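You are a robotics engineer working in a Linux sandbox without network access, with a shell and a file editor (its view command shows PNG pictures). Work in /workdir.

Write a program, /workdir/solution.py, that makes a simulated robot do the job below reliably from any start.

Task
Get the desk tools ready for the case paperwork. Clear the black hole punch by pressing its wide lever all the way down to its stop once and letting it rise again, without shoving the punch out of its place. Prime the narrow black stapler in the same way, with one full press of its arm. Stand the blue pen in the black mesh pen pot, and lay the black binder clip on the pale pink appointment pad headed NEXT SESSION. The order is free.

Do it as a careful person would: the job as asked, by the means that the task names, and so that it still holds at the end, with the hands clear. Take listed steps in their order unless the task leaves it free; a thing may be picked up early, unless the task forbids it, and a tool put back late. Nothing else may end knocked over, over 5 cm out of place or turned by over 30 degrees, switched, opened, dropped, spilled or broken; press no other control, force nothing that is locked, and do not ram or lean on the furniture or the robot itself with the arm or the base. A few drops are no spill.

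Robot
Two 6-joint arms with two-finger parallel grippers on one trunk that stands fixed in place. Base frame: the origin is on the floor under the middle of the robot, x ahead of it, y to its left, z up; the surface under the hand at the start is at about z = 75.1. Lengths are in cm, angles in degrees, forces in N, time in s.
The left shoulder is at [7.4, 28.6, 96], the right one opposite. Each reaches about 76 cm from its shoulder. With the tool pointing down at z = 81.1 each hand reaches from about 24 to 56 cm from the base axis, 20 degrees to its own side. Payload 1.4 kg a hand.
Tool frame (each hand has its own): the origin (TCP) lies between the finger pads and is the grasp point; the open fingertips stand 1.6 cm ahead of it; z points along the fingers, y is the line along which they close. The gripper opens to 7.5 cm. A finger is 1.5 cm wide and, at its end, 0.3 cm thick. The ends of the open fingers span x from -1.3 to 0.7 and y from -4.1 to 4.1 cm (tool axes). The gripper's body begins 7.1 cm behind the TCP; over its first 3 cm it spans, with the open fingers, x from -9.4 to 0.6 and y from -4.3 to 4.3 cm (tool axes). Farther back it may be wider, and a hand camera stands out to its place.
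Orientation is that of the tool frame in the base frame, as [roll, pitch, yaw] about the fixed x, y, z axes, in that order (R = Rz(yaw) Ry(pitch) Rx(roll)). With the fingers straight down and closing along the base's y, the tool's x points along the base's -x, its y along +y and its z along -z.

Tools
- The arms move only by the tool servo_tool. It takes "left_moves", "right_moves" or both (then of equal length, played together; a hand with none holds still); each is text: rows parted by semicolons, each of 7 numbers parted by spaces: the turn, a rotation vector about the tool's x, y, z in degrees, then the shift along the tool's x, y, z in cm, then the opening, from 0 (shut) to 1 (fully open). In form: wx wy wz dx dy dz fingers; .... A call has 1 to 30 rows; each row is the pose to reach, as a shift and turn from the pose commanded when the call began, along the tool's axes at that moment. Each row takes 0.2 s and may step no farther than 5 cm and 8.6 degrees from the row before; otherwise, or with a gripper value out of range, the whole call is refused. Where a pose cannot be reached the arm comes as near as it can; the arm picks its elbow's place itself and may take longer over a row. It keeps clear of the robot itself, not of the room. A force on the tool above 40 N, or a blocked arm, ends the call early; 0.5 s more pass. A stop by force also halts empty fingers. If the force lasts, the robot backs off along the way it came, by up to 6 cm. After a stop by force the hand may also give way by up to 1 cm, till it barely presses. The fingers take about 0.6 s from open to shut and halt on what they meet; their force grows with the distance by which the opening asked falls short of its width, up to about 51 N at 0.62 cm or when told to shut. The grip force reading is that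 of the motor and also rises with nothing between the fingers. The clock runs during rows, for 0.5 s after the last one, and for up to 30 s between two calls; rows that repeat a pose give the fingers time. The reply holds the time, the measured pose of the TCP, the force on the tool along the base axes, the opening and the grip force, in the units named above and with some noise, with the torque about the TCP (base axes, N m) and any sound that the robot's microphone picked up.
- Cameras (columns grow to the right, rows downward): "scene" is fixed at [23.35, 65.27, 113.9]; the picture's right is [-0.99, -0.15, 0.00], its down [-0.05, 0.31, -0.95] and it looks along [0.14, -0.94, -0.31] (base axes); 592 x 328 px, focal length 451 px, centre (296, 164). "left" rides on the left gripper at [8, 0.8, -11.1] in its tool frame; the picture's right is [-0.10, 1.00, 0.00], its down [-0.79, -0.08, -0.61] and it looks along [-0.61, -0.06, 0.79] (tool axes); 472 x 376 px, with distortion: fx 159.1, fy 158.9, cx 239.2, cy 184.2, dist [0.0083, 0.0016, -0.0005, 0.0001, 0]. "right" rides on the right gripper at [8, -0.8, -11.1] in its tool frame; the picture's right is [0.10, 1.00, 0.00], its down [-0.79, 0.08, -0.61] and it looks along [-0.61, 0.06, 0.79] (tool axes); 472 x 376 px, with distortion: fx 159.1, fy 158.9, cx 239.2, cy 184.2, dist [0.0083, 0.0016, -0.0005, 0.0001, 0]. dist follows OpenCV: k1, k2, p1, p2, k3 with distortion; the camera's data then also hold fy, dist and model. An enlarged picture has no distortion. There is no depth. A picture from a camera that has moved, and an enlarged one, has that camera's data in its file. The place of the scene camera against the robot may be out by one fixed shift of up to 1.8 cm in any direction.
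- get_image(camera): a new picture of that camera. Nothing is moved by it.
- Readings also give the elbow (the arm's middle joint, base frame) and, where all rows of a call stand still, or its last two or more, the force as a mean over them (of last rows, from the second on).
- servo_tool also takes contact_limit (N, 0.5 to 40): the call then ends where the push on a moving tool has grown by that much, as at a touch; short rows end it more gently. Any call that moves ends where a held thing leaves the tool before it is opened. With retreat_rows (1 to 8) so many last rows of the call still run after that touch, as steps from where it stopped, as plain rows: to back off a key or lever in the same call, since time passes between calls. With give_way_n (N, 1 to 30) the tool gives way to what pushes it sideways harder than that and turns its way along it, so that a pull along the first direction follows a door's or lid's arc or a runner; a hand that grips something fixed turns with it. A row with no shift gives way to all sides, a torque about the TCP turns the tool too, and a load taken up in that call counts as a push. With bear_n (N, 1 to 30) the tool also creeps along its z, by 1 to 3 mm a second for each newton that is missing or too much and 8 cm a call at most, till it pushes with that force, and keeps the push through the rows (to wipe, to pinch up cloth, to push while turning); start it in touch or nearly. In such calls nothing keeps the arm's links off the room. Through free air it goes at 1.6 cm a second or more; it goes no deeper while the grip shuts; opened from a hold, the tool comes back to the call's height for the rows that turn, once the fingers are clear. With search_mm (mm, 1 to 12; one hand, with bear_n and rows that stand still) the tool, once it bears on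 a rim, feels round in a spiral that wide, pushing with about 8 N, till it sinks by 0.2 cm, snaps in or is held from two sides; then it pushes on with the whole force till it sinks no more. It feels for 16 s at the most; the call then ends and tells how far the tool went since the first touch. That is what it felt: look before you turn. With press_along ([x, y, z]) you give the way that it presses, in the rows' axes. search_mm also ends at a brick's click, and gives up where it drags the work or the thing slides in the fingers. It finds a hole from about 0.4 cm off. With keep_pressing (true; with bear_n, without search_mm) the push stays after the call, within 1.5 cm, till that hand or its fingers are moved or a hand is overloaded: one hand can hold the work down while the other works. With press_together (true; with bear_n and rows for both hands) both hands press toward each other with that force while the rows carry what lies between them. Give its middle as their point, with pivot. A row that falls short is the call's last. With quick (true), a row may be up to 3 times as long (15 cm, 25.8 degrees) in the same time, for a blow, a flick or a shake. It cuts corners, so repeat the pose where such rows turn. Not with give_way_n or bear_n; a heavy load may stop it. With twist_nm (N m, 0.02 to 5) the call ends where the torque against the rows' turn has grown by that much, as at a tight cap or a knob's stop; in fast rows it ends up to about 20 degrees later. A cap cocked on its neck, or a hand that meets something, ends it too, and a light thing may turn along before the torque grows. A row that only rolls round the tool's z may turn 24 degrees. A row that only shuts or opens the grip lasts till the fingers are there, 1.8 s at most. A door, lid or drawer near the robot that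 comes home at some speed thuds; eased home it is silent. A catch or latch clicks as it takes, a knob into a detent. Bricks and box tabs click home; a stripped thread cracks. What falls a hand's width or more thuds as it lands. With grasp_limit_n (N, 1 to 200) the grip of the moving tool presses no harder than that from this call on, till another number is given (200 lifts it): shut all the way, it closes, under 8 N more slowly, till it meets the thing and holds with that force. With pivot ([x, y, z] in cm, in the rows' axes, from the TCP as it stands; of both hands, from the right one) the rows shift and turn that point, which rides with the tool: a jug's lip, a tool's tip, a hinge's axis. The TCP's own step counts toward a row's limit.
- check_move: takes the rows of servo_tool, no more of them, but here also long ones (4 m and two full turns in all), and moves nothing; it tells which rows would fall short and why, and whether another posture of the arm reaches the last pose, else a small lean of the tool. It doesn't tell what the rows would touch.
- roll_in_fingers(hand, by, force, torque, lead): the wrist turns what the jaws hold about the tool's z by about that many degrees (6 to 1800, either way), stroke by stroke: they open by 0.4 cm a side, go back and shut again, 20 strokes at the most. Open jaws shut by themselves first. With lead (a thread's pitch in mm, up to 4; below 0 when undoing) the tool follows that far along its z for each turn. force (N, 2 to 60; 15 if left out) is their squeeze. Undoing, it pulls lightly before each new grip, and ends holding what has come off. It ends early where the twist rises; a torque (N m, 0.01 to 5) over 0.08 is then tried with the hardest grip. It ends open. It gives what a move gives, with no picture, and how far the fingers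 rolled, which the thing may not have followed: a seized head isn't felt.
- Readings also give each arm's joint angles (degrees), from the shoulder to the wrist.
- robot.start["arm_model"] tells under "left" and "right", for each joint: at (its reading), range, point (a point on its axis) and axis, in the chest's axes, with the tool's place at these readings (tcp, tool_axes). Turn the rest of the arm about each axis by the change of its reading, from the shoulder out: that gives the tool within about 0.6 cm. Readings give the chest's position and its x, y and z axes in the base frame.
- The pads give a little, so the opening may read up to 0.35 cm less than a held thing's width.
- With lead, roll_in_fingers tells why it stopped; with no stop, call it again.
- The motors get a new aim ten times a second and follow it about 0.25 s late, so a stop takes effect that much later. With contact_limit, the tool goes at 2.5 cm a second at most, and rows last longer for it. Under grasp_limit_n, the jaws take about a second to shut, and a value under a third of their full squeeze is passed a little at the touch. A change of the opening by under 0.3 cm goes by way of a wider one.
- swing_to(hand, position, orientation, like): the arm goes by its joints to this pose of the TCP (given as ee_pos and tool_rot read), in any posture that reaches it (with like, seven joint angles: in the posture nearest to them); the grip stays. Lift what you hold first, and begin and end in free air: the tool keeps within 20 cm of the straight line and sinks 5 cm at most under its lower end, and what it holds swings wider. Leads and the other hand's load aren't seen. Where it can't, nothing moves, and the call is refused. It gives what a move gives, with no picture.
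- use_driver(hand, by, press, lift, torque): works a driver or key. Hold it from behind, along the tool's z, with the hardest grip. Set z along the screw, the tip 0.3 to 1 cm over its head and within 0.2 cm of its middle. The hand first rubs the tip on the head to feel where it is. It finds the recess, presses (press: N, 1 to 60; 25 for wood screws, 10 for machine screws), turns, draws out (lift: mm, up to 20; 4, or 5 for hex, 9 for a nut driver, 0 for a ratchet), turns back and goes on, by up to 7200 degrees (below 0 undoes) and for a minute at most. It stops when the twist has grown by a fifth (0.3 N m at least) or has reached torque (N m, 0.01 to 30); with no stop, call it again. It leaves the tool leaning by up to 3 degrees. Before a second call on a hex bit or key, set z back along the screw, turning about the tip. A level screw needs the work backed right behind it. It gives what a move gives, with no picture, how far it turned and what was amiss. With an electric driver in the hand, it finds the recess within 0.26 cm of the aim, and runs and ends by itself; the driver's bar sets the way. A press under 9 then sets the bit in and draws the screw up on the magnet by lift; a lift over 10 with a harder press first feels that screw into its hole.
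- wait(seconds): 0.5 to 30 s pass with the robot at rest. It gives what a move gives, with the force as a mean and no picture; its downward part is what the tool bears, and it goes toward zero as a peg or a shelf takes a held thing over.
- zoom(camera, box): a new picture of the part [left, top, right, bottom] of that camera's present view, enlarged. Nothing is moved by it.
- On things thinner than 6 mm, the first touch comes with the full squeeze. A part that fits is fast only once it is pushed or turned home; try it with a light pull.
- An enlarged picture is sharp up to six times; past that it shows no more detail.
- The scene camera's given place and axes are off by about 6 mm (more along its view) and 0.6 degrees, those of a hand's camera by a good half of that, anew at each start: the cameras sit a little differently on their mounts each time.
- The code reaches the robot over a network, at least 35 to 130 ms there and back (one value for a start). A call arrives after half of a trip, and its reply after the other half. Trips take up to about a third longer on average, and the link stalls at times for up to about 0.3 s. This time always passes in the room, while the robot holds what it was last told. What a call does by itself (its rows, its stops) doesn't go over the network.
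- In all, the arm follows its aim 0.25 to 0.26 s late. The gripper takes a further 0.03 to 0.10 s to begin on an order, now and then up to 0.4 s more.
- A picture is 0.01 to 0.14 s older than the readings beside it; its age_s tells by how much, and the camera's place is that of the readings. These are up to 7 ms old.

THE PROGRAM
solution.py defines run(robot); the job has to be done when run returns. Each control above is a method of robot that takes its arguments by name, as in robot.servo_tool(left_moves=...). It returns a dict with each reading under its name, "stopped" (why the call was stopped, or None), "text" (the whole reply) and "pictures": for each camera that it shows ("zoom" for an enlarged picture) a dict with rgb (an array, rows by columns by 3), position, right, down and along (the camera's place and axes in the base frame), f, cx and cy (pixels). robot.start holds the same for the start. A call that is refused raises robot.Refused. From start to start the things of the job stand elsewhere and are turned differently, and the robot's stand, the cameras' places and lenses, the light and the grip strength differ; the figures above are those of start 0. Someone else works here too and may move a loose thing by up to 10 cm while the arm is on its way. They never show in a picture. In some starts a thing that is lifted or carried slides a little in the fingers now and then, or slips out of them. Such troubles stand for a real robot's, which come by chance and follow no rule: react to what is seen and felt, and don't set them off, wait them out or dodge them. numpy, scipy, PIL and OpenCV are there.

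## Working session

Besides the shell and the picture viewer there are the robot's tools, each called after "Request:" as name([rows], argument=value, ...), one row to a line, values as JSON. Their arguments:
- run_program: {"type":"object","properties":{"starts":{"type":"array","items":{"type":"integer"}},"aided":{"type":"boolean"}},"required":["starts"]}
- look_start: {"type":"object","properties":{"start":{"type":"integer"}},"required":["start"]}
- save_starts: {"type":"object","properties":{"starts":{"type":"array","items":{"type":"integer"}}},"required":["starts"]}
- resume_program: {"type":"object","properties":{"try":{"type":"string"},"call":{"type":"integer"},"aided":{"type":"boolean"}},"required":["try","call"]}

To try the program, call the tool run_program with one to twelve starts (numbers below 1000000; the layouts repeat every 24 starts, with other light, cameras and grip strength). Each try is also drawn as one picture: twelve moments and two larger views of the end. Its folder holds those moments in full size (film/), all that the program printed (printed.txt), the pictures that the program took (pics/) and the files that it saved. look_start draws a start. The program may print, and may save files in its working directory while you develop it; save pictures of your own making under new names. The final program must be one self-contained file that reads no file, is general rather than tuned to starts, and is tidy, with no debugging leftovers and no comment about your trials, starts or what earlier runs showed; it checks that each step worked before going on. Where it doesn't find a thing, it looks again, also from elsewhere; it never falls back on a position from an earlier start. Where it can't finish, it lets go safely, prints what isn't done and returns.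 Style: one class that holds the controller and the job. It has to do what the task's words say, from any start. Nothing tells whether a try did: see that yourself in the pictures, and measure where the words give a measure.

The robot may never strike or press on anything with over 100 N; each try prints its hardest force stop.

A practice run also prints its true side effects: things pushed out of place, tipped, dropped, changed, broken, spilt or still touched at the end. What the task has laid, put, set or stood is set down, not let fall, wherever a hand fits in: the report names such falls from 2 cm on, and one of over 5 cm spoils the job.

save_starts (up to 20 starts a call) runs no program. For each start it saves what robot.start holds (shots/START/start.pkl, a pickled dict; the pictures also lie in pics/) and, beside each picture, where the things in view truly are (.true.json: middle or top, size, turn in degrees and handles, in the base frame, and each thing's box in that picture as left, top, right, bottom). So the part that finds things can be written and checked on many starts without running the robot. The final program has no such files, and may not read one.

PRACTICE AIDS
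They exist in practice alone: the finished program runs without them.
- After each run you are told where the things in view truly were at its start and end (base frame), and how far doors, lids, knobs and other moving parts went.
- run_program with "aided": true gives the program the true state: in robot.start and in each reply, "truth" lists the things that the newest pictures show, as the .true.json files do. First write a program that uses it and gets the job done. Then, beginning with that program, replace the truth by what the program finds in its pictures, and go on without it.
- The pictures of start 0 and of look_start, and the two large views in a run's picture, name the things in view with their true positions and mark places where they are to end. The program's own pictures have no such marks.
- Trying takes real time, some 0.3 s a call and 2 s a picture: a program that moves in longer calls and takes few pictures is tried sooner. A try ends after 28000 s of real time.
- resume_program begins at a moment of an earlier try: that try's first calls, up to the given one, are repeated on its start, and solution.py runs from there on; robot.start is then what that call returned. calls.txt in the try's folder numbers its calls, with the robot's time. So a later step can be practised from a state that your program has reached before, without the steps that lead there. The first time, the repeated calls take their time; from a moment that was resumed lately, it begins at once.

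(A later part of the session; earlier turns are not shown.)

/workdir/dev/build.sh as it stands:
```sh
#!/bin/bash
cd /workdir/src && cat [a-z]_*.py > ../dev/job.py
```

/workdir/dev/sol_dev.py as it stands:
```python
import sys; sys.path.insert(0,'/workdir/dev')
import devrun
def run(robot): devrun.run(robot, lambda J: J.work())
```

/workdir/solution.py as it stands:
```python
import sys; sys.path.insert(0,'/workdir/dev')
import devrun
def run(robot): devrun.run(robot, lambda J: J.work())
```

```bash
cd /workdir; cat src/d_motion.py
```

```text
    # ---------------------------------------------------------------- motion

    def spheres(self, hand, tool, gap=None):
        """Centres and radii of the spheres around a hand: first its fingers, then the rest."""
        finger = FINGER_SPHERES + (0, (self.gap(hand) if gap is None else gap) / 2, 0, 0)
        spheres = np.vstack([finger, finger * (1, -1, 1, 1), HAND_SPHERES])
        return apply(tool, spheres[:, :3]), spheres[:, 3]

    def surroundings(self, hand, ignore=()):
        """What a hand has to keep clear of: the things, the other arm and all that is not bare desk."""
        names = [name for name, thing in self.things.items() if thing.anchor is not None and not thing.hand]
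        other = OTHER[hand]
        centres, radii = self.spheres(other, self.tool(other))
        centres = np.vstack([centres[::3], np.linspace(centres[-1], self.reading[f"{other}_elbow"], 6)])
        radii = np.r_[radii[::3], [6] * 6] + 3
        if other in ignore:
            centres, radii = centres[:1], -np.inf
        cluttered = (self.free_desk(names) < 0.1).astype(np.uint8)
        cluttered = cv2.dilate(cv2.morphologyEx(cluttered, cv2.MORPH_OPEN, np.ones((5, 5))), np.ones((9, 9)))
        return SimpleNamespace(
            boxes={name: np.linalg.inv(self.frame(name)) for name in names if name not in ignore},
            centres=centres, radii=radii, heights=UNKNOWN_HEIGHT * cluttered)

    def free_desk(self, without):
        """For each cell, the distance to the edge of the bare desk, were the named things not there."""
        bare = self.bare > 0
        for name in without:
            bare |= self.box_distance(name, apply(np.linalg.inv(self.frame(name)), self.cells + (0, 0, 0.5))) < 2.5
        bare = cv2.morphologyEx(bare.astype(np.uint8), cv2.MORPH_CLOSE, np.ones((3, 3)))
        return CELL * cv2.distanceTransform(np.pad(bare, 1), cv2.DIST_L2, 5)[1:-1, 1:-1]

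    @staticmethod
    def at_cells(grid, points):
        index = np.clip(np.round((points[:, :2] - WORK_AREA[0]) / CELL).astype(int), 0, np.array(grid.shape) - 1)
        return grid[index[:, 0], index[:, 1]]

    @staticmethod
    def box_distance(name, points):
        points = points[..., None, :]
        outside = np.maximum(np.maximum(BOXES[name][:, 0] - points, points - BOXES[name][:, 1]), 0)
        if name == "pot":
            outside[..., 0], outside[..., 1] = np.maximum(np.hypot(points[..., 0], points[..., 1]) - POT_RADIUS, 0), 0
        return np.linalg.norm(outside, axis=-1).min(-1)

    def beam_clearance(self, hand, tool, centres, radii):
        """Least distance from spheres that go with a tool to the beam which carries the arms."""
        if (centres[:, 0] - radii).min() > BEAM[1, 0] + 6:
            return np.inf
        read = apply(self.as_read(hand, tool) @ np.linalg.inv(tool), centres)
        return (self.box_distance("beam", read) - radii).min() - BEAM_MARGIN

    def clearance(self, hand, tool, around, gap=None, load=None):
        """Least distance from a hand at this pose, and from the points of its load, to anything else.
        The fingers and the load may come down to the desk."""
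        centres, radii = self.spheres(hand, tool, gap)
        body = slice(-len(HAND_SPHERES), None)
        least = (centres[body, 2] - radii[body] - DESK - self.at_cells(around.heights, centres[body])).min()
        least = min(least, self.beam_clearance(hand, tool, centres, radii))
        if load is not None:
            centres, radii = np.vstack([centres, apply(tool, load)]), np.r_[radii, np.full(len(load), SPINE_RADIUS)]
        distances = [self.box_distance(name, apply(into, centres)) for name, into in around.boxes.items()]
        distances.append((np.linalg.norm(centres[:, None] - around.centres, axis=2) - around.radii).min(1))
        return min(least, (np.min(distances, axis=0) - radii).min())

    def held(self, hand):
        return next((name for name, thing in self.things.items() if thing.hand == hand), None)

    def grip(self, name):
        """Pose of a held thing in the frame of its tool."""
        return np.linalg.inv(self.tool(self.things[name].hand)) @ self.frame(name)

    def load(self, hand):
        """Points along what a hand holds, in the frame of its tool."""
        name = self.held(hand)
        return name and apply(self.grip(name), SPINE[name])

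    def within_reach(self, hand, tool, margin=3.0):
        return self.joint_margin(hand, tool) > margin

    def play(self, hand, path, pace):
        """Take the tool through true poses that lie closely together, pace of them to a row."""
        path = [self.tool(hand)] + list(path)
        last = len(path) - 1
        count = int(np.ceil(last / pace)) + (2 if last > pace else 0)
        speeds = np.minimum(np.minimum(np.arange(count), np.arange(count)[::-1]) + 1, 2.5)
        rows = []
        for mark in last * np.cumsum(speeds) / speeds.sum():
            index = min(int(mark), last - 1)
            step = np.linalg.inv(path[index]) @ path[index + 1]
            rows.append(self.as_read(hand, path[index] @ nudge((mark - index) * np.r_[step[:3, 3], turn_vector(step)])))
        rows.append(rows[-1])
        origin = self.read_pose[hand]
        for begin in range(0, len(rows), 30):
            steps = [np.linalg.inv(origin) @ row for row in rows[begin:begin + 30]]
            self.servo(hand, [np.r_[turn_vector(step), step[:3, 3]] for step in steps])
            origin = origin @ steps[-1]
            if self.reading["stopped"] or gap_between(self.read_pose[hand], origin)[0] > 4.5:
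                raise RuntimeError(f"the {hand} hand is held up ({self.reading['stopped'] or 'short of its aim'})")

    def servo(self, hand, rows, **options):
        """One call of the arm's controller; rows are turns and shifts from the pose last commanded."""
        text = "; ".join(" ".join(f"{value:.3f}" for value in (*row, self.opening[hand])) for row in rows)
        before = self.read_pose[hand]
        self.take_reading(self.robot.servo_tool(**{f"{hand}_moves": text}, **options))
        shift, angle = gap_between(before, self.read_pose[hand])
        self.loosen_play(hand, shift + angle / 3)

    def shift(self, hand, step, rows):
        """Move the aim of a tool by a step in the base frame, whatever the tool may rest on."""
        step = self.read_pose[hand][:3, :3].T @ step
        self.servo(hand, [np.r_[0, 0, 0, part * step] for part in np.r_[np.linspace(0, 1, rows)[1:], 1]])

    def glide(self, hand, goal, pace=1.0):
        """Straight move through free air."""
        self.play(hand, straight(self.tool(hand), goal), pace)

    def settle(self, hand, goal, tolerance=0.15):
        """Move straight to a pose and take out the sag and the lag of the soft joints."""
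        for _ in range(4):
            self.glide(hand, goal)
            shift, angle = gap_between(self.tool(hand), goal)
            if shift < tolerance and angle < 1.5:
                break

    def lower(self, hand, goal, leeway):
        """Go down gently until the tool is at the goal or rests lightly on something close above it."""
        self.glide(hand, goal, 0.6)
        short = self.tool(hand)[2, 3] - goal[2, 3]
        for _ in range(5):
            if short < 0.12:
                break
            step = min(short, 0.7)
            self.glide(hand, raised(goal, short - step), 0.6)
            before, short = short, self.tool(hand)[2, 3] - goal[2, 3]
            if before - short < 0.25 * step:
                self.shift(hand, (0, 0, step), 3)
                break
        if short > leeway:
            raise RuntimeError(f"the {hand} hand met something on its way down")

    def set_opening(self, hand, opening, **options):
        self.opening[hand] = opening / FULL_GAP
        self.servo(hand, np.zeros((3, 6)), **options)

    def swing(self, hand, start, goal):
        """Poses along the way on which all joints turn evenly."""
        first, last = self.inverse(hand, start), self.inverse(hand, goal)
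        shift, angle = gap_between(start, goal)
        parts = np.linspace(0, 1, int(max(abs(last - first).max() / 2.2, 1.15 * shift, angle / 2.4)) + 2)
        poses = [self.forward(hand, first + part * (last - first))[0] for part in parts]
        slips = [np.linalg.inv(near) @ true for near, true in ((poses[0], start), (poses[-1], goal))]
        slips = [np.r_[slip[:3, 3], turn_vector(slip)] for slip in slips]
        return [tool @ nudge(slips[0] + part * (slips[1] - slips[0])) for tool, part in zip(poses[1:], parts[1:])]

    def route(self, hand, goal):
        """A clear way to a pose: up as far as needed, across, and down."""
        start, around, load = self.tool(hand), self.surroundings(hand), self.load(hand)
        gap = max(self.gap(hand), self.opening[hand] * FULL_GAP)
        near = np.linalg.norm(start[:2, 3] - goal[:2, 3]) < 8
        floor = DESK + (3.0 if near else POT_HEIGHT + 2.5)

        def lowest(tool):
            centres, radii = self.spheres(hand, tool, gap)
            return min((centres[:, 2] - radii).min(), np.inf if load is None else apply(tool, load)[:, 2].min())

        def lifted(tool, level):
            for height in np.arange(max(level - lowest(tool), 0), 0, -1):
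                if self.within_reach(hand, raised(tool, height), 1):
                    return raised(tool, height)
            return tool

        def clear(path):
            return all(self.clearance(hand, tool, around, gap, load) > needed and lowest(tool) > DESK + 1.5
                       for tool in path[::2])

        needed = min(2.0, self.clearance(hand, goal, around, gap, load) - 0.3)
        middle = tool_pose((36, 14 * SIDE[hand], DESK + 25), -25 * SIDE[hand], 15)
        for stops, level in product(([], [middle]), floor + np.arange(0, 17, 2)):
            corners = [lifted(start, level), *stops, lifted(goal, level)]
            across = [tool for a, b in zip(corners, corners[1:]) for tool in self.swing(hand, a, b)]
            if clear(across):
                return straight(start, corners[0]) + across + straight(corners[-1], goal)
        raise RuntimeError(f"no clear way for the {hand} arm")

    def travel(self, hand, goal, opening=None):
        if opening is not None:
            self.opening[hand] = opening / FULL_GAP
        self.play(hand, self.route(hand, goal), 2.2)

    def park(self, hand):
        goal = tool_pose((27, 41 * SIDE[hand], DESK + 24), 10 * SIDE[hand], 5)
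        if gap_between(self.tool(hand), goal)[0] > 3:
            self.travel(hand, goal)

    def viewpoint(self, hand, target, swerve, slant, distance):
        """Pose from which a hand's camera sees a target, slant degrees off the vertical and swerve
        degrees off the arm's direction; None if the hand cannot go there."""
        heading = bearing(target - ARM_BASE * (1, SIDE[hand], 1)) + swerve
        sight = self.mount[hand][:3, 3] + distance * turn((0, -VIEW_ANGLE, 0))[:, 2]
        tool = tool_pose(target, heading, slant - VIEW_ANGLE, sight)
        if self.within_reach(hand, tool) and self.clearance(hand, tool, self.surroundings(hand), FULL_GAP) > 2.5:
            return tool
        return None
```

```bash
cd /workdir; cat src/e_job.py
```

```text
    # ---------------------------------------------------------------- finding things

    def missing(self):
        return [name for name, thing in self.things.items() if thing.anchor is None]

    def use(self, hand):
        self.park(OTHER[hand])

    def survey(self, hand):
        """Look over the desk from several places, which also shows the errors of the arm."""
        target = np.array([44, 4 if hand == "left" else -12, DESK])
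        mounted = False
        for view in (None, (-30, 38, 38), (0, 26, 36), (30, 38, 38)):
            if view:
                goal = self.viewpoint(hand, target, view[0] * SIDE[hand], *view[1:])
                if goal is None:
                    continue
                self.travel(hand, goal, FULL_GAP)
            mounted = mounted or self.look_at_fingers(hand)
            self.look(hand, self.missing())

    def visit(self, target, swerves=(0, -30, 30)):
        """Bring the cameras of the free hands to see a point from one side after another."""
        hands = sorted(SIDE, key=lambda hand: np.linalg.norm(target - ARM_BASE * (1, SIDE[hand], 1)))
        for hand, swerve in product(hands, swerves):
            if not self.held(hand):
                self.use(hand)
                goals = (self.viewpoint(hand, target, swerve, slant, distance)
                         for slant, distance in product((15, 25, 35, 45), (30, 36, 42)))
                goal = next((goal for goal in goals if goal is not None), None)
                if goal is not None:
                    self.travel(hand, goal, FULL_GAP)
                    yield hand

    def forget(self, name):
        thing = self.things[name]
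        if thing.anchor is not None:
            thing.last_place = np.r_[self.frame(name)[:2, 3], DESK]
        thing.anchor = thing.hand = None

    def find(self, name, *cameras):
        """Search for a thing anew: with these cameras, around its last place, then all over the desk."""
        self.forget(name)
        last = self.things[name].last_place
        visits = [] if last is None else [self.visit(last)]
        visits += [self.visit(np.array([x, y, DESK]), (0,)) for x, y in LOOKOUTS]
        if not any(name in self.look(camera, [name]) for camera in chain(cameras, *visits, ["scene"])):
            raise RuntimeError(f"the {name} is nowhere to be seen")

    def know(self, *names):
        for name in names:
            if name in self.missing():
                self.find(name)

    def margin_on_pad(self, points):
        """How far some points stay within the outline of the pad."""
        if self.things["pad"].anchor is None:
            return -np.inf
        return (EXTENT["pad"][1] - abs(apply(np.linalg.inv(self.frame("pad")), points)))[:, :2].min()

    def still_at(self, name, place):
        shift, angle = gap_between(place, self.frame(name))
        return shift < 1.5 and (angle < 12 or name == "pot")

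    def stays_put(self, name, *cameras, hidden=False):
        """Measure a thing from close by. If it is not seen, nor known to be hidden from there, find
        it again. Tells whether the hands may go on as planned."""
        place = self.frame(name)
        if not any(self.look_closely(camera, name) for camera in cameras) and not hidden:
            self.find(name, *cameras)
            return False
        return self.still_at(name, place)

    def slipped_pens(self, hand, slips):
        """Poses of the held pen after it has turned and slid in the fingers by each (angle, length)."""
        pivot = self.tool(hand) @ pose((0, 0, 1))
        seat = np.linalg.inv(pivot) @ self.frame("pen")
        return np.array([pivot @ pose(rotation=(0, -angle, 0)) @ seat @ pose((slide, 0, 0)) for angle, slide in slips])

    def look_at_held_pen(self, hand, *watchers):
        """Find how the pen sits in the fingers and, with the watching cameras, where it hangs
        against the pot. Tells whether its barrel could be seen."""
        region = np.vstack([self.bounds("pen", 4), self.bounds("pot", 3)])
        own, sides = self.snap(hand), [self.snap(camera, region) for camera in watchers]
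        sides = [view for view in sides if "pot" in self.learn(view)]
        slips = np.array(list(product(np.arange(-60, 101, 2.5), np.arange(-3, 3.1, 0.5))))
        frames = self.slipped_pens(hand, slips)
        votes = sum(self.barrel_votes(view, frames) for view in [own] + sides)
        best = np.argmax(votes - np.abs(slips) @ (0.025, 0.2))
        if votes[best] < 1:
            return False
        self.put("pen", frames[best], hand, (0.4, 0.05, 0.2, 0, 5, 1))
        self.fit_held_pen(own, self.frame("pen")[None])
        for view in sides:
            across = self.placed(view, self.state, ())[0][:3, :2]
            turned = self.slipped_pens(hand, [(angle, 0) for angle in range(-15, 16, 5)])
            self.fit_held_pen(view, np.array([pose(across @ shift) @ frame for frame in turned
                                              for shift in product(np.arange(-3, 3.1, 0.6), repeat=2)]))
        return True

    def fit_held_pen(self, view, frames):
        """Update the filter with the barrel's edges near the likeliest of some poses of the pen."""
        camera, placed = self.placed(view, self.state, ["pen"])
        votes = self.barrel_votes(view, frames)
        best = np.argmax(votes - 0.2 * np.linalg.norm(frames[:, :3, 3] - placed["pen"][:3, 3], axis=1))
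        fit = self.edges(view, "pen", camera, frames[best], self.visible(view, "pen"), 1.0)
        if fit and votes[best] > 1:
            self.absorb(view, {"pen": fit})

    # ---------------------------------------------------------------- planning

    def easiest(self, hand, options, around, gap, load=None, lift=HOVER):
        """The least awkward of some (cost, pose) options that a hand can come down to."""
        best = np.inf, None
        for cost, tool in sorted(options, key=first):
            if cost >= best[0]:
                break
            margin = min(self.joint_margin(hand, raised(tool, height)) for height in (0, lift))
            room = self.clearance(hand, tool, around, gap, load) if margin > 3 else -1
            cost += max(0, 14 - margin) / 8 + max(0, 2.5 - room)
            cost += sum(2 for failed in self.failed if np.less(gap_between(tool, failed), (2, 8)).all())
            if room > 0.4 and cost < best[0]:
                sight = apply(tool, np.linspace(self.mount[hand][:3, 3], (0, 0, TIP), 12))
                cost += 1.5 * max(0, 1 - self.beam_clearance(hand, tool, sight, 0))
                best = min(best, (cost, tool), key=first)
        return best

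    @staticmethod
    def outward(hand, point):
        return bearing(point - ARM_BASE * (1, SIDE[hand], 1))

    def plan_press(self, name):
        """Hand and pose with which the shut fingertips just touch a lever."""
        point = apply(self.frame(name), LEVERS[name][1])
        plans = []
        for hand in SIDE:
            options = [(abs(pitch - 10) / 10 + abs(swerve) / 30,
                        tool_pose(point - (0, 0, 2), self.outward(hand, point) + swerve, pitch, (0, 0, TIP)))
                       for pitch, swerve in product(range(0, 31, 5), range(-30, 31, 15))]
            around = self.surroundings(hand, (name, OTHER[hand]))
            cost, tool = self.easiest(hand, options, around, 0, lift=HOVER + 2)
            plans.append((cost + 0.3 * (hand == "left"), hand, tool))
        cost, hand, tool = min(plans, key=first)
        if tool is None:
            self.forget(name)
            raise RuntimeError(f"no hand can get at the {name}")
        return hand, raised(tool, 2)

    @staticmethod
    def grasps(name, final):
        """Ways to take a lying thing: the pose of the thing in the tool, and for each of them the
        poses of the tool at the thing, leaning more or less to the side, with their costs. For the
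        pot the pen is taken by an end, with its length on the side of the camera, so that it hangs
        down once the hand tips up."""
        if name == "clip":
            ways = product(((-0.2, 0, 0), (-0.2, 180, 0)), np.arange(-10 if final else -35, 46, 5))
        elif final:
            ways = product(((-5.0, 180, 0), (4.5, 0, 0.3)), np.arange(-25, 16, 5))
        else:
            ways = product([(x, way, abs(x) / 5) for x in (-5, -2.5, 0, 2.5, 4.5) for way in (0, 180)], range(-20, 41, 10))
        loose = LOOSE[name]
        for (along, way, cost), pitch in ways:
            upright = tool_pose((along, 0, loose.height + 0.6 * abs(np.sin(np.radians(pitch)))), way, pitch, (0, 0, TIP))
            options = []
            for lean in loose.leans:
                tool = pose((0, 0, 0.5), (lean, 0, 0)) @ pose((0, 0, -0.5)) @ upright
                tips = apply(tool, mirrored(*FINGER[:4] + (0, loose.width / 2, 0)))
                options.append((cost + (pitch / 30) ** 2 + 2 * (lean / loose.leans[-1]) ** 2,
                                raised(tool, loose.height * (lean == 0) - tips[:, 2].min())))
            yield np.linalg.inv(upright), options

    def easiest_grasp(self, name, hand, frame, options, around):
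        return self.easiest(hand, [(cost, frame @ tool) for cost, tool in options], around, LOOSE[name].opening)

    @staticmethod
    def laid(name, grip, point, heading, tilt):
        """Pose of a tool that lays a thing with its middle at a point, tipped by tilt degrees."""
        level = bearing((-grip[2, 2], -grip[0, 2]))
        spine = apply(grip, SPINE[name])
        tool = tool_pose(point, heading, level + tilt, spine.mean(0))
        lowest = min(apply(tool, spine)[:, 2].min() - SPINE_RADIUS, apply(tool, FINGER)[:, 2].min())
        return raised(tool, point[2] + 0.05 - lowest)

    def plan_release(self, name, hand, grip):
        """Cost and pose of the tool at which a thing that is held like this is at its goal."""
        home = self.frame(LOOSE[name].home)[:3, 3]
        outward, options = self.outward(hand, home), []
        around = self.surroundings(hand, (name, "pad", OTHER[hand]))
        if name == "clip":
            for short, swerve, tilt in product((0, 1.5), range(-45, 46, 15), range(-10, 31, 5)):
                point = home + turn((0, 0, outward)) @ (-short, 0, PAD_HEIGHT)
                options.append((short / 2 + abs(swerve) / 45 + (tilt / 15) ** 2,
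                                self.laid(name, grip, point, outward + swerve, tilt)))
            return self.easiest(hand, options, around, LOOSE[name].opening, apply(grip, SPINE[name]))
        near, foot = sorted(apply(grip, SPINE[name][[0, -1]]), key=np.linalg.norm)
        for lean, swerve in product(range(-10, 26, 5), range(-45, 46, 15)):
            pitch = 90 - bearing((foot - near)[::2]) - lean
            point = home + turn((0, 0, outward + swerve)) @ (-4 * np.tan(np.radians(lean)), 0, POT_FLOOR + 0.2)
            options.append((((lean - 12) / 12) ** 2 + abs(swerve) / 45 + max(0, pitch - 60) / 15,
                            tool_pose(point, outward + swerve, pitch, foot)))
        return self.easiest(hand, options, around, LOOSE[name].opening, lift=POT_HEIGHT + 3)

    def plan_direct(self, name, frame, around, known):
        """The easiest way to take a thing from this pose straight to its goal: cost, hand, pose of
        the tool and grip. What it costs to release each grip is kept in known."""
        best = np.inf, None, None, None
        for hand, (index, (grip, options)) in product(SIDE, enumerate(self.final_grasps[name])):
            if options[0][0] + known.get((hand, index), 0) < best[0]:
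                cost, tool = self.easiest_grasp(name, hand, frame, options, around[hand])
                if cost < best[0]:
                    if (hand, index) not in known:
                        known[hand, index] = self.plan_release(name, hand, grip)[0]
                    best = min(best, (cost + known[hand, index], hand, tool, grip), key=first)
        return best

    def plan_aside(self, name, hand, grip, known=None):
        """Cost and pose of the tool that lays a thing on the bare desk. With known (see plan_direct)
        the cost counts in the way from there to the goal."""
        around = {side: self.surroundings(side, (name, OTHER[side])) for side in SIDE}
        room, spine = self.free_desk(()), apply(grip, SPINE[name])
        spots = self.cells[::5, ::5][room[::5, ::5] > 4]
        here = self.frame(name)[:3, 3]
        options = [(np.linalg.norm(spot - here) / 40 + abs(swerve) / 120 + (tilt / 20) ** 2, spot, swerve, tilt)
                   for spot in spots for swerve in range(-90, 91, 30) for tilt in (0, -15, 15, -30, 30)]
        best, tried = (np.inf, None), 0
        for cost, spot, swerve, tilt in sorted(options, key=first):
            if cost + 1.5 > best[0] or tried > 250:
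                break
            tool = self.laid(name, grip, spot, self.outward(hand, spot) + swerve, tilt)
            if self.at_cells(room, apply(tool, spine)).min() < 3:
                continue
            cost, tool = self.easiest(hand, [(cost, tool)], around[hand], LOOSE[name].opening, spine)
            if known is not None and cost < best[0]:
                cost, tried = cost + self.plan_direct(name, flattened(tool @ grip), around, known)[0], tried + 1
            if cost < best[0]:
                best = cost, tool
        return best

    def plan_pick(self, name):
        """Hand and grasp for a loose thing: for its goal, or else for laying it in a handier place."""
        frame, known = self.frame(name), {}
        under = ("pad",) if frame[2, 3] > DESK + PAD_HEIGHT / 2 else ()
        around = {hand: self.surroundings(hand, (name, OTHER[hand], *under)) for hand in SIDE}
        plans = [self.plan_direct(name, frame, around, known)]
        for hand in SIDE if plans[0][0] > AWKWARD else ():
            cost, tool, grip = min(((*self.easiest_grasp(name, hand, frame, options, around[hand]), grip)
                                    for grip, options in self.grasps(name, False)), key=first)
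            if tool is not None:
                plans.append((cost + self.plan_aside(name, hand, grip, known)[0] + 1.5, hand, tool, grip))
        cost, hand, tool, grip = min(plans, key=first)
        if not np.isfinite(cost):
            self.forget(name)
            self.forget(LOOSE[name].home)
            raise RuntimeError(f"no hand can take the {name} to the {LOOSE[name].home}")
        self.things[name].direct, self.things[name].planned_grip = cost == plans[0][0], grip
        return hand, tool
```

```bash
cd /workdir; cat src/f_steps.py; cat dev/devrun.py
```

```text
    # ---------------------------------------------------------------- the steps of the job

    def approach(self, name, plan, heights, opening=None):
        """Come down over the pose that plan() gives at a thing, and look at the thing from each of
        the heights. Where it has been moved, plan anew; where it is lost from sight, but found in
        its place from elsewhere, do without that look. Returns the hand and that pose."""
        lost_at = None
        for _ in range(5):
            hand, goal = plan()
            self.aim, place = goal, self.frame(name)
            on_thing = np.linalg.inv(place) @ goal
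            self.use(hand)
            self.travel(hand, raised(goal, heights[0]), opening)
            for height in heights:
                self.settle(hand, raised(self.frame(name) @ on_thing, height), 0.3)
                if not self.stays_put(name, hand, hidden=height == lost_at):
                    lost_at = height if self.still_at(name, place) else None
                    break
            else:
                return hand, self.frame(name) @ on_thing
        raise RuntimeError(f"the {name} is not found where it should be")

    def rise(self, hand, height=HOVER, pace=1.0):
        tool = self.tool(hand)
        heights = [up for up in np.arange(height, 0, -1) if self.within_reach(hand, raised(tool, up), 1)]
        if heights:
            self.glide(hand, raised(tool, heights[0]), pace)

    def press(self, name):
        """Push a lever down with the shut fingertips until it gives no more, and let it rise."""
        if name in self.pressed:
            return True
        self.know(name)
        hand, touch = self.approach(name, lambda: self.plan_press(name), (HOVER, 2.5), 5.0)
        hinge, handle, full_turn = LEVERS[name]
        place = self.frame(name)
        stroke = place[:3, :3] @ (turn((0, full_turn, 0)) @ (handle - hinge) - (handle - hinge))
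        self.set_opening(hand, 0)
        self.settle(hand, raised(touch, 1.0))
        levels, ordered = [self.tool(hand)[2, 3]], np.zeros(3)
        while name not in self.pressed and len(levels) < 22:
            part = (touch[2, 3] - levels[-1]) / -stroke[2]
            load = self.reading[f"{hand}_ft_force"][2]
            stalled = load > LEAST_PRESS and len(levels) > 3 and levels[-3] - levels[-1] < 0.16
            if part > 0.15 and (stalled or load > MOST_PRESS):
                self.pressed.add(name)
            elif part > 1.9 or load > MOST_PRESS or self.reading["stopped"]:
                break
            else:
                step = np.r_[np.clip(part + 0.3, 0, 1) * stroke[:2] - ordered[:2], -0.6]
                self.shift(hand, step, 3)
                ordered += step
                levels.append(self.tool(hand)[2, 3])
        self.shift(hand, (0, 0, 1) - ordered, 16)
        self.opening[hand] = 5.0 / FULL_GAP
        self.settle(hand, raised(touch, HOVER), 1)
        if name not in self.pressed:
            raise RuntimeError(f"the lever of the {name} was not felt to reach its stop")
        if not self.stays_put(name, hand):
            print(f"The {name} has shifted.")
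        return True

    def check_hold(self, hand, name):
        if abs(self.gap(hand) - LOOSE[name].width) > 0.6:
            raise RuntimeError(f"the {name} is not in the {hand} hand")

    def pick(self, name):
        loose, thing = LOOSE[name], self.things[name]
        hand, goal = self.approach(name, lambda: self.plan_pick(name), (HOVER, 2.5), loose.opening)
        self.settle(hand, raised(goal, 2.0))
        self.lower(hand, raised(goal, -loose.further), loose.further + 0.9)
        self.set_opening(hand, 0, grasp_limit_n=GRIP_FORCE)
        self.check_hold(hand, name)
        thing.taken_at = self.tool(hand)
        miss = (goal - thing.taken_at)[:2, 3] @ thing.taken_at[:2, :3]
        self.put(name, thing.taken_at @ pose(miss * (1, 0, 1)) @ thing.planned_grip, hand, np.zeros(6))
        self.rise(hand)
        self.check_hold(hand, name)
        if name == "pen":
            self.look_at_held_pen(hand)

    def lay_down(self, hand, goal, level):
        """Set the load of a hand down on a surface, let go and come up."""
        name = self.held(hand)
        self.settle(hand, raised(goal, 2.0), 0.3)
        self.check_hold(hand, name)
        self.lower(hand, goal, 1.5)
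        self.set_opening(hand, LOOSE[name].opening)
        self.put(name, flattened(self.frame(name), level))
        self.rise(hand)

    def set_aside(self, hand, handy):
        """Lay the load of a hand on the bare desk: if asked, where it is handy for its goal, and
        for want of other room back where it was taken."""
        name = self.held(hand)
        goals = (self.plan_aside(name, hand, self.grip(name), known)[1] for known in [{}] * handy + [None])
        self.aim = goal = next((goal for goal in goals if goal is not None), self.things[name].taken_at)
        self.use(hand)
        self.travel(hand, raised(goal, HOVER))
        self.lay_down(hand, goal, DESK)

    def release_pose(self, name):
        hand = self.things[name].hand
        goal = self.plan_release(name, hand, self.grip(name))[1]
        if goal is None:
            self.things[name].direct = False
            raise RuntimeError(f"held like this, the {name} cannot get to the {LOOSE[name].home}")
        return hand, goal

    def lay_clip(self):
        hand, goal = self.approach("pad", lambda: self.release_pose("clip"), (HOVER,))
        self.lay_down(hand, goal, DESK + PAD_HEIGHT)

    def watch(self, hand, target):
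        """Bring a hand's camera to see a point from the side; tells whether it could."""
        goals = (self.viewpoint(hand, target, swerve, slant, distance)
                 for swerve, slant, distance in product((0, -20, 20), (60, 50), (45, 40, 50)))
        goal = next((goal for goal in goals if goal is not None), None)
        if goal is not None and gap_between(self.tool(hand), goal)[0] > 3:
            self.travel(hand, goal, FULL_GAP)
        return goal is not None

    def stand_pen(self):
        """Hang the pen over the pot, watched from two sides, lower it to the floor and let go."""
        hand, goal = self.release_pose("pen")
        above = POT_HEIGHT + 3
        for _ in range(5):
            if gap_between(self.tool(hand), raised(goal, above))[0] > 3:
                self.use(hand)
                self.travel(hand, raised(goal, above))
            self.settle(hand, raised(goal, above), 0.4)
            middle = self.frame("pot")[:3, 3] + (0, 0, POT_HEIGHT)
            watchers = [OTHER[hand]] * self.watch(OTHER[hand], middle) + ["scene"]
            self.check_hold(hand, "pen")
            steady = self.stays_put("pot", *watchers)
            if steady and not self.look_at_held_pen(hand, *watchers):
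                self.things["pen"].direct = False
                raise RuntimeError("the pen is not to be seen in the fingers")
            goal = self.release_pose("pen")[1]
            shift, angle = gap_between(self.tool(hand), raised(goal, above))
            if steady and shift < 2 and angle < 12:
                break
        else:
            raise RuntimeError("the pen does not come to hang over the pot")
        pot, self.aim = self.frame("pot"), goal
        self.settle(hand, raised(goal, above - 1.5), 0.3)
        self.settle(hand, raised(goal, 2.0), 0.3)
        self.check_hold(hand, "pen")
        self.look(watchers[0], ["pot"])
        if gap_between(pot, self.frame("pot"))[0] > 2:
            self.rise(hand, above)
            raise RuntimeError("the pot is no longer around the pen")
        self.lower(hand, goal, 2.2)
        self.set_opening(hand, LOOSE["pen"].opening)
        self.put("pen", self.frame("pen"))
        self.glide(hand, raised(self.tool(hand) @ pose((0, 0, -5)), 3))

    def clip_is_home(self):
        """Whether the clip is seen to lie on the pad."""
        if self.things["clip"].hand or self.margin_on_pad([self.frame("clip")[:3, 3]]) < -1:
            return False
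        for hand in self.visit(self.frame("pad")[:3, 3]):
            if self.look_closely(hand, "pad") and self.look_closely(hand, "clip"):
                return self.margin_on_pad(apply(self.frame("clip"), SHAPES["clip"][0][1][0])) > 0
        self.find("pad")
        self.find("clip")
        return False

    def pen_is_home(self):
        """Whether two pictures from different sides agree on a pen that stands in the pot."""
        if self.things["pen"].hand or self.things["pen"].lying:
            return False
        votes = []
        for camera in chain(islice(self.visit(self.frame("pot")[:3, 3], (-30, 30, 0)), 4), ["scene"]):
            if self.look_closely(camera, "pot"):
                view = self.snap(camera, self.bounds("pot", 3, 5))
                votes.append(self.barrel_votes(view, self.frame("pot") @ PENS_IN_POT))
                if len(votes) > 1 and np.sort(votes, axis=0)[-2].max() > 1.2:
                    return True
        self.find("pot")
        self.find("pen")
        return False

    def deliver(self, name):
        """One move of a loose thing, to its goal or to a handier place; tells if it is at its goal."""
        self.know(LOOSE[name].home, name)
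        if self.clip_is_home() if name == "clip" else self.pen_is_home():
            return True
        thing = self.things[name]
        if not thing.hand:
            self.pick(name)
        if not thing.direct:
            self.set_aside(thing.hand, True)
        elif name == "clip":
            self.lay_clip()
        else:
            self.stand_pen()
        return False

    def recover(self):
        """After a trouble: note what has failed or left the fingers, and bring the hands up."""
        if self.aim is not None:
            self.failed.append(self.aim)
            self.aim = None
        for hand in SIDE:
            name = self.held(hand)
            if name and abs(self.gap(hand) - LOOSE[name].width) > 0.6:
                self.forget(name)
            if not self.held(hand) and self.opening[hand] == 0:
                self.set_opening(hand, self.gap(hand) + 2.5)
            if self.tool(hand)[2, 3] < DESK + POT_HEIGHT + 5:
                self.rise(hand)

    def persist(self, step, *arguments, tries):
        """Repeat a step until it tells that it is done."""
        troubled = False
        for _ in range(tries):
            try:
                if troubled:
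                    troubled = False
                    self.recover()
                if step(*arguments):
                    return True
            except (RuntimeError, self.robot.Refused) as trouble:
                print(f"Trouble: {trouble}.")
                troubled = True
        return False

    def get_bearings(self):
        self.survey("left")
        self.park("left")
        self.survey("right")
        return True

    def clear_hands(self):
        for hand in SIDE:
            if self.held(hand):
                self.set_aside(hand, False)
        for hand in SIDE:
            self.park(hand)
        return True

    def work(self):
        self.persist(self.get_bearings, tries=2)
        done = {name: self.persist(self.press, name, tries=3) or name in self.pressed for name in LEVERS}
        for name in ("clip", "pen", "clip"):
            if done.get(name, True):
                done[name] = self.persist(self.deliver, name, tries=9)
                if not done[name]:
                    self.persist(self.clear_hands, tries=3)
        self.persist(self.clear_hands, tries=3)
        for name in done:
            if not done[name]:
                print(f"Not done: {JOBS[name]}.")


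def run(robot):
    DeskJob(robot).work()
import sys,pickle,time,os,traceback,importlib
import numpy as np,cv2
import job
from job import *
import models
np.set_printoptions(precision=2,suppress=True,linewidth=200)
def tposes(T):
    P=models.poses(T)
    if 'clip' in P:
        a=np.radians(P['clip'][2]);P['clip'][:2]-=1.5*np.array([np.cos(a),np.sin(a)])
    return P
class Rec:
    def __init__(s,robot):
        s.r=robot;s.start=robot.start;s.log=[];s.Refused=robot.Refused;s.truth={}
        s.note(robot.start)
    def note(s,rep):
        for t in rep.get('truth',[]) or []: s.truth[t['name']]=t
    def __getattr__(s,name):
        f=getattr(s.r,name)
        def g(**k):
            rep=f(**k);s.log.append((name,k,rep));s.note(rep);return rep
        return g
class Replay:
    class Refused(Exception): pass
        s.start,s.calls=pickle.load(open(path,'rb'));s.i=0
    def __getattr__(s,name):
        def g(**k):
            if s.i>=len(s.calls): raise SystemExit('replay ended')
            n,kk,rep=s.calls[s.i];s.i+=1
            if n!=name: raise SystemExit(f'replay differs at {s.i}: {n} vs {name}')
            return rep
        return g
COL=dict(punch=(0,255,0),stapler=(255,255,0),pot=(0,255,255),pad=(255,0,255),pen=(0,128,255),clip=(0,0,255),left=(255,255,255),right=(255,255,255))
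class Dev(DeskJob):
    out='.';verbose=1
    def __init__(s,robot):
        s.npic=0;s.t0=time.process_time();super().__init__(robot)
    def develop(s,camera,picture):
        v=super().develop(camera,picture);v.rgb=picture['rgb'];s.last=v;return v
    def absorb(s,view,edges,*a):
        r=super().absorb(view,edges,*a)
        cam,fr=s.placed(view,s.state,edges)
        before={n:getattr(s.edges(view,n,cam,fr[n],s.visible(view,n),0.3),'support',0) for n in edges}
        s.overlay(view,r)
        if s.verbose:
            P=tposes(list(s.robot.truth.values()));o=[]
            for n in edges:
                t=f'{n}{"" if n in r else "(x)"} {before[n]:.2f}'
                if n in P and s.things[n].lying:
                    f=s.frame(n);d=f[:2,3]-P[n][:2];m=180 if n=='pad' else 360;da=(bearing(f[:3,0])-P[n][2]+m/2)%m-m/2
                    t+=f' [{d[0]:.1f} {d[1]:.1f} {0 if n=="pot" else da:.0f}]'
                o.append(t)
            print(f'  pic{s.npic-1} c{len(s.robot.log)} {view.camera} f{view.focal[0]:.0f}:',' | '.join(o))
        return r
    def overlay(s,view,seen):
        im=cv2.resize(np.ascontiguousarray(view.rgb[:,:,::-1]),None,fx=2,fy=2,interpolation=cv2.INTER_CUBIC)
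        names=[n for n in SHAPES if s.things[n].anchor is not None]+([view.camera] if view.camera in SIDE else [])
        cam,fr=s.placed(view,s.state,names)
        for n in names:
            if (fr[n][:3,3]-cam[:3,3])@cam[:3,2]<4: continue
            pts,_=s.outline(view,cam,fr[n],s.layers(n)[0][1],4 if n in seen else 10)
            if len(pts):
                for p in s.project(view,cam,apply(fr[n],pts)): 
                    if abs(p).max()<5000: cv2.circle(im,(int(p[0]*2+1),int(p[1]*2+1)),1,COL[n],-1)
        cv2.putText(im,f'{s.npic} {view.camera}',(5,25),0,0.8,(0,255,255),2)
        cv2.imwrite(f'{s.out}/ov{s.npic:02d}.jpg',im,[1,85]);s.npic+=1
    def servo(s,hand,rows,**k):
        super().servo(hand,rows,**k)
        if s.verbose>1 or s.reading['stopped']:
            r=s.reading;t=s.tool(hand)
            print(f'   c{len(s.robot.log)} t{r["clock"]} {hand} n{len(rows)} at',t[:3,3],'read',r[f'{hand}_ee_pos'],'F',r[f'{hand}_ft_force'],'gap',s.gap(hand),r['stopped'] or '')
    def barrel_votes(s,view,frames):
        v=super().barrel_votes(view,frames);print(f'  votes {view.camera} {v.max():.1f} n{len(frames)}')
        if len(frames)==len(PENS_IN_POT):
            s.things['pen'].anchor=frames[v.argmax()];s.overlay(view,['pen'])
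        return v
    def lower(s,hand,goal,*a):
        try: super().lower(hand,goal,*a)
        finally: print(f'  lower c{len(s.robot.log)} off',s.tool(hand)[:3,3]-goal[:3,3],'F',s.reading[f'{hand}_ft_force'])
    def shift(s,hand,step,rows):
        super().shift(hand,step,rows);print(f'{s.tool(hand)[2,3]:.2f}/{s.reading[f"{hand}_ft_force"][2]:.0f}',end=' ' if rows<5 else '\n')
    def report(s):
        for h in SIDE: print(h,'arm',s.state[s.slot['arm',h]],'mount',s.state[s.slot['mount',h]])
        print('cpu',time.process_time()-s.t0,'calls',len(s.robot.log))
def run(robot,body):
    rec=Rec(robot);J=Dev(rec);keep=sys.stdout;sys.stdout=open('log.txt','w',buffering=1)
    try: body(J)
    except Exception: traceback.print_exc(file=sys.stdout);print(traceback.format_exc()[-300:],file=keep)
    finally:
        pickle.dump((rec.start,rec.log),open('log.pkl','wb'));J.report();sys.stdout=keep
def replay(folder,body,verbose=1):
    rec=Rec(Replay(folder+'/log.pkl'));J=Dev(rec);J.verbose=verbose;J.out='/workdir/view/rp';os.makedirs(J.out,exist_ok=True)
    try: body(J)
    except SystemExit as e: print(e)
    return J

def trace(name):
    f=getattr(DeskJob,name)
    def g(s,*a,**k):
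        t=time.process_time();plan=name.startswith('plan') or name=='release_pose'
        if not plan: print(f'> {name}',*[x for x in a if isinstance(x,(str,bool))],f'c{len(s.robot.log)}')
        r=f(s,*a,**k)
        if plan:
            T=r[1];print(f'  {name}',a[0],r[0],T[:3,3],'heading %.0f pitch %.0f lean %.0f'%(bearing(T[:3,1])-90,np.degrees(np.arcsin(-T[2,0])),np.degrees(np.arcsin(T[2,1]))),s.inverse(r[0],T).round(),f'{time.process_time()-t:.1f}s',s.things[a[0]].direct)
        if name in('pick','look_at_held_pen'):
            n=s.held('left') or s.held('right');h=s.things[n].hand;G=s.grip(n);T=s.robot.truth.get({'pen':'pen','clip':'binder clip'}[n],{})
            print('  gap',s.gap(h),'grip',G[:3,3],'angle %.0f'%bearing((-G[2,2],-G[0,2])),'est',apply(s.frame(n),(0,0,0.5) if n=='pen' else (1.5,0,0.85)),'true',T.get('centre'),T.get('tilt'))
        return r
    setattr(Dev,name,g)
for n in 'survey find press pick set_aside lay_clip stand_pen clip_is_home pen_is_home recover plan_pick plan_press release_pose look_at_held_pen'.split(): trace(n)
```

```bash
cd /workdir; bash dev/build.sh; cp dev/sol_dev.py solution.py; cat dev/summ.py; python3 -c "import ast;ast.parse(open('dev/job.py').read())"
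```

```text
import sys,glob,re
for f in sorted(glob.glob(f'/workdir/runs/{sys.argv[1]}_start*/log.txt'),key=lambda f:int(re.search(r'start(\d+)',f)[1])):
    n=int(re.search(r'start(\d+)',f)[1]);o=[]
    for l in open(f):
        l=l.strip()
        if m:=re.match(r'> (find|set_aside|recover) ?(\w*).* c(\d+)',l): o.append(f'{m[1].upper()} {m[2]}@{m[3]}')
        elif m:=re.match(r'(plan_pick|plan_press|release_pose) (\w+) (\w)\w+ .* pitch (\S+) lean (\S+) .* (\w+)$',l):
            t=f'{m[2][:3]}{"" if m[1]!="release_pose" else ">"}:{m[3]} p{m[4]}'+(f' l{m[5]}' if m[5] not in('0','-0') else '')
            o.append(t)
        elif m:=re.search(r'lower c\d+ off \[(.*)\] F \[(.*)\]',l): o.append(f'({m[1].split()[2]}/{float(m[2].split(",")[2]):.0f}N)')
        elif re.match(r'\d\d\.\d\d/',l) and 'lower' not in l:
            p=l.split();o.append(f'[{len(p)} {p[-2]}]' if len(p)>2 else l)
        elif l.startswith(('Trouble','Not done','The ','Traceback')) or 'stopped' in l or 'Error' in l: o.append('!!'+l[:110])
        elif m:=re.match(r'cpu (\d+).* calls (\d+)',l): o.append(f'cpu{m[1]}')
        elif m:=re.search(r'pic(\d+) .*(pen|clip|punch|stapler|pot|pad) \S+ \[(\S+) (\S+) (\S+)\]',l):
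            for k in re.finditer(r'(pen|clip|punch|stapler|pot|pad) \S+ \[(\S+) (\S+) (\S+)\]',l):
                if max(abs(float(k[2])),abs(float(k[3])))>3 or abs(float(k[4]))>12: o.append(f'??pic{m[1]} {k[0]}')
    out=[]
    for t in o:
        if not out or out[-1]!=t: out.append(t)
    print(f'{n}(L{n%24}):',' '.join(out)[:int(sys.argv[2]) if len(sys.argv)>2 else 900])
```

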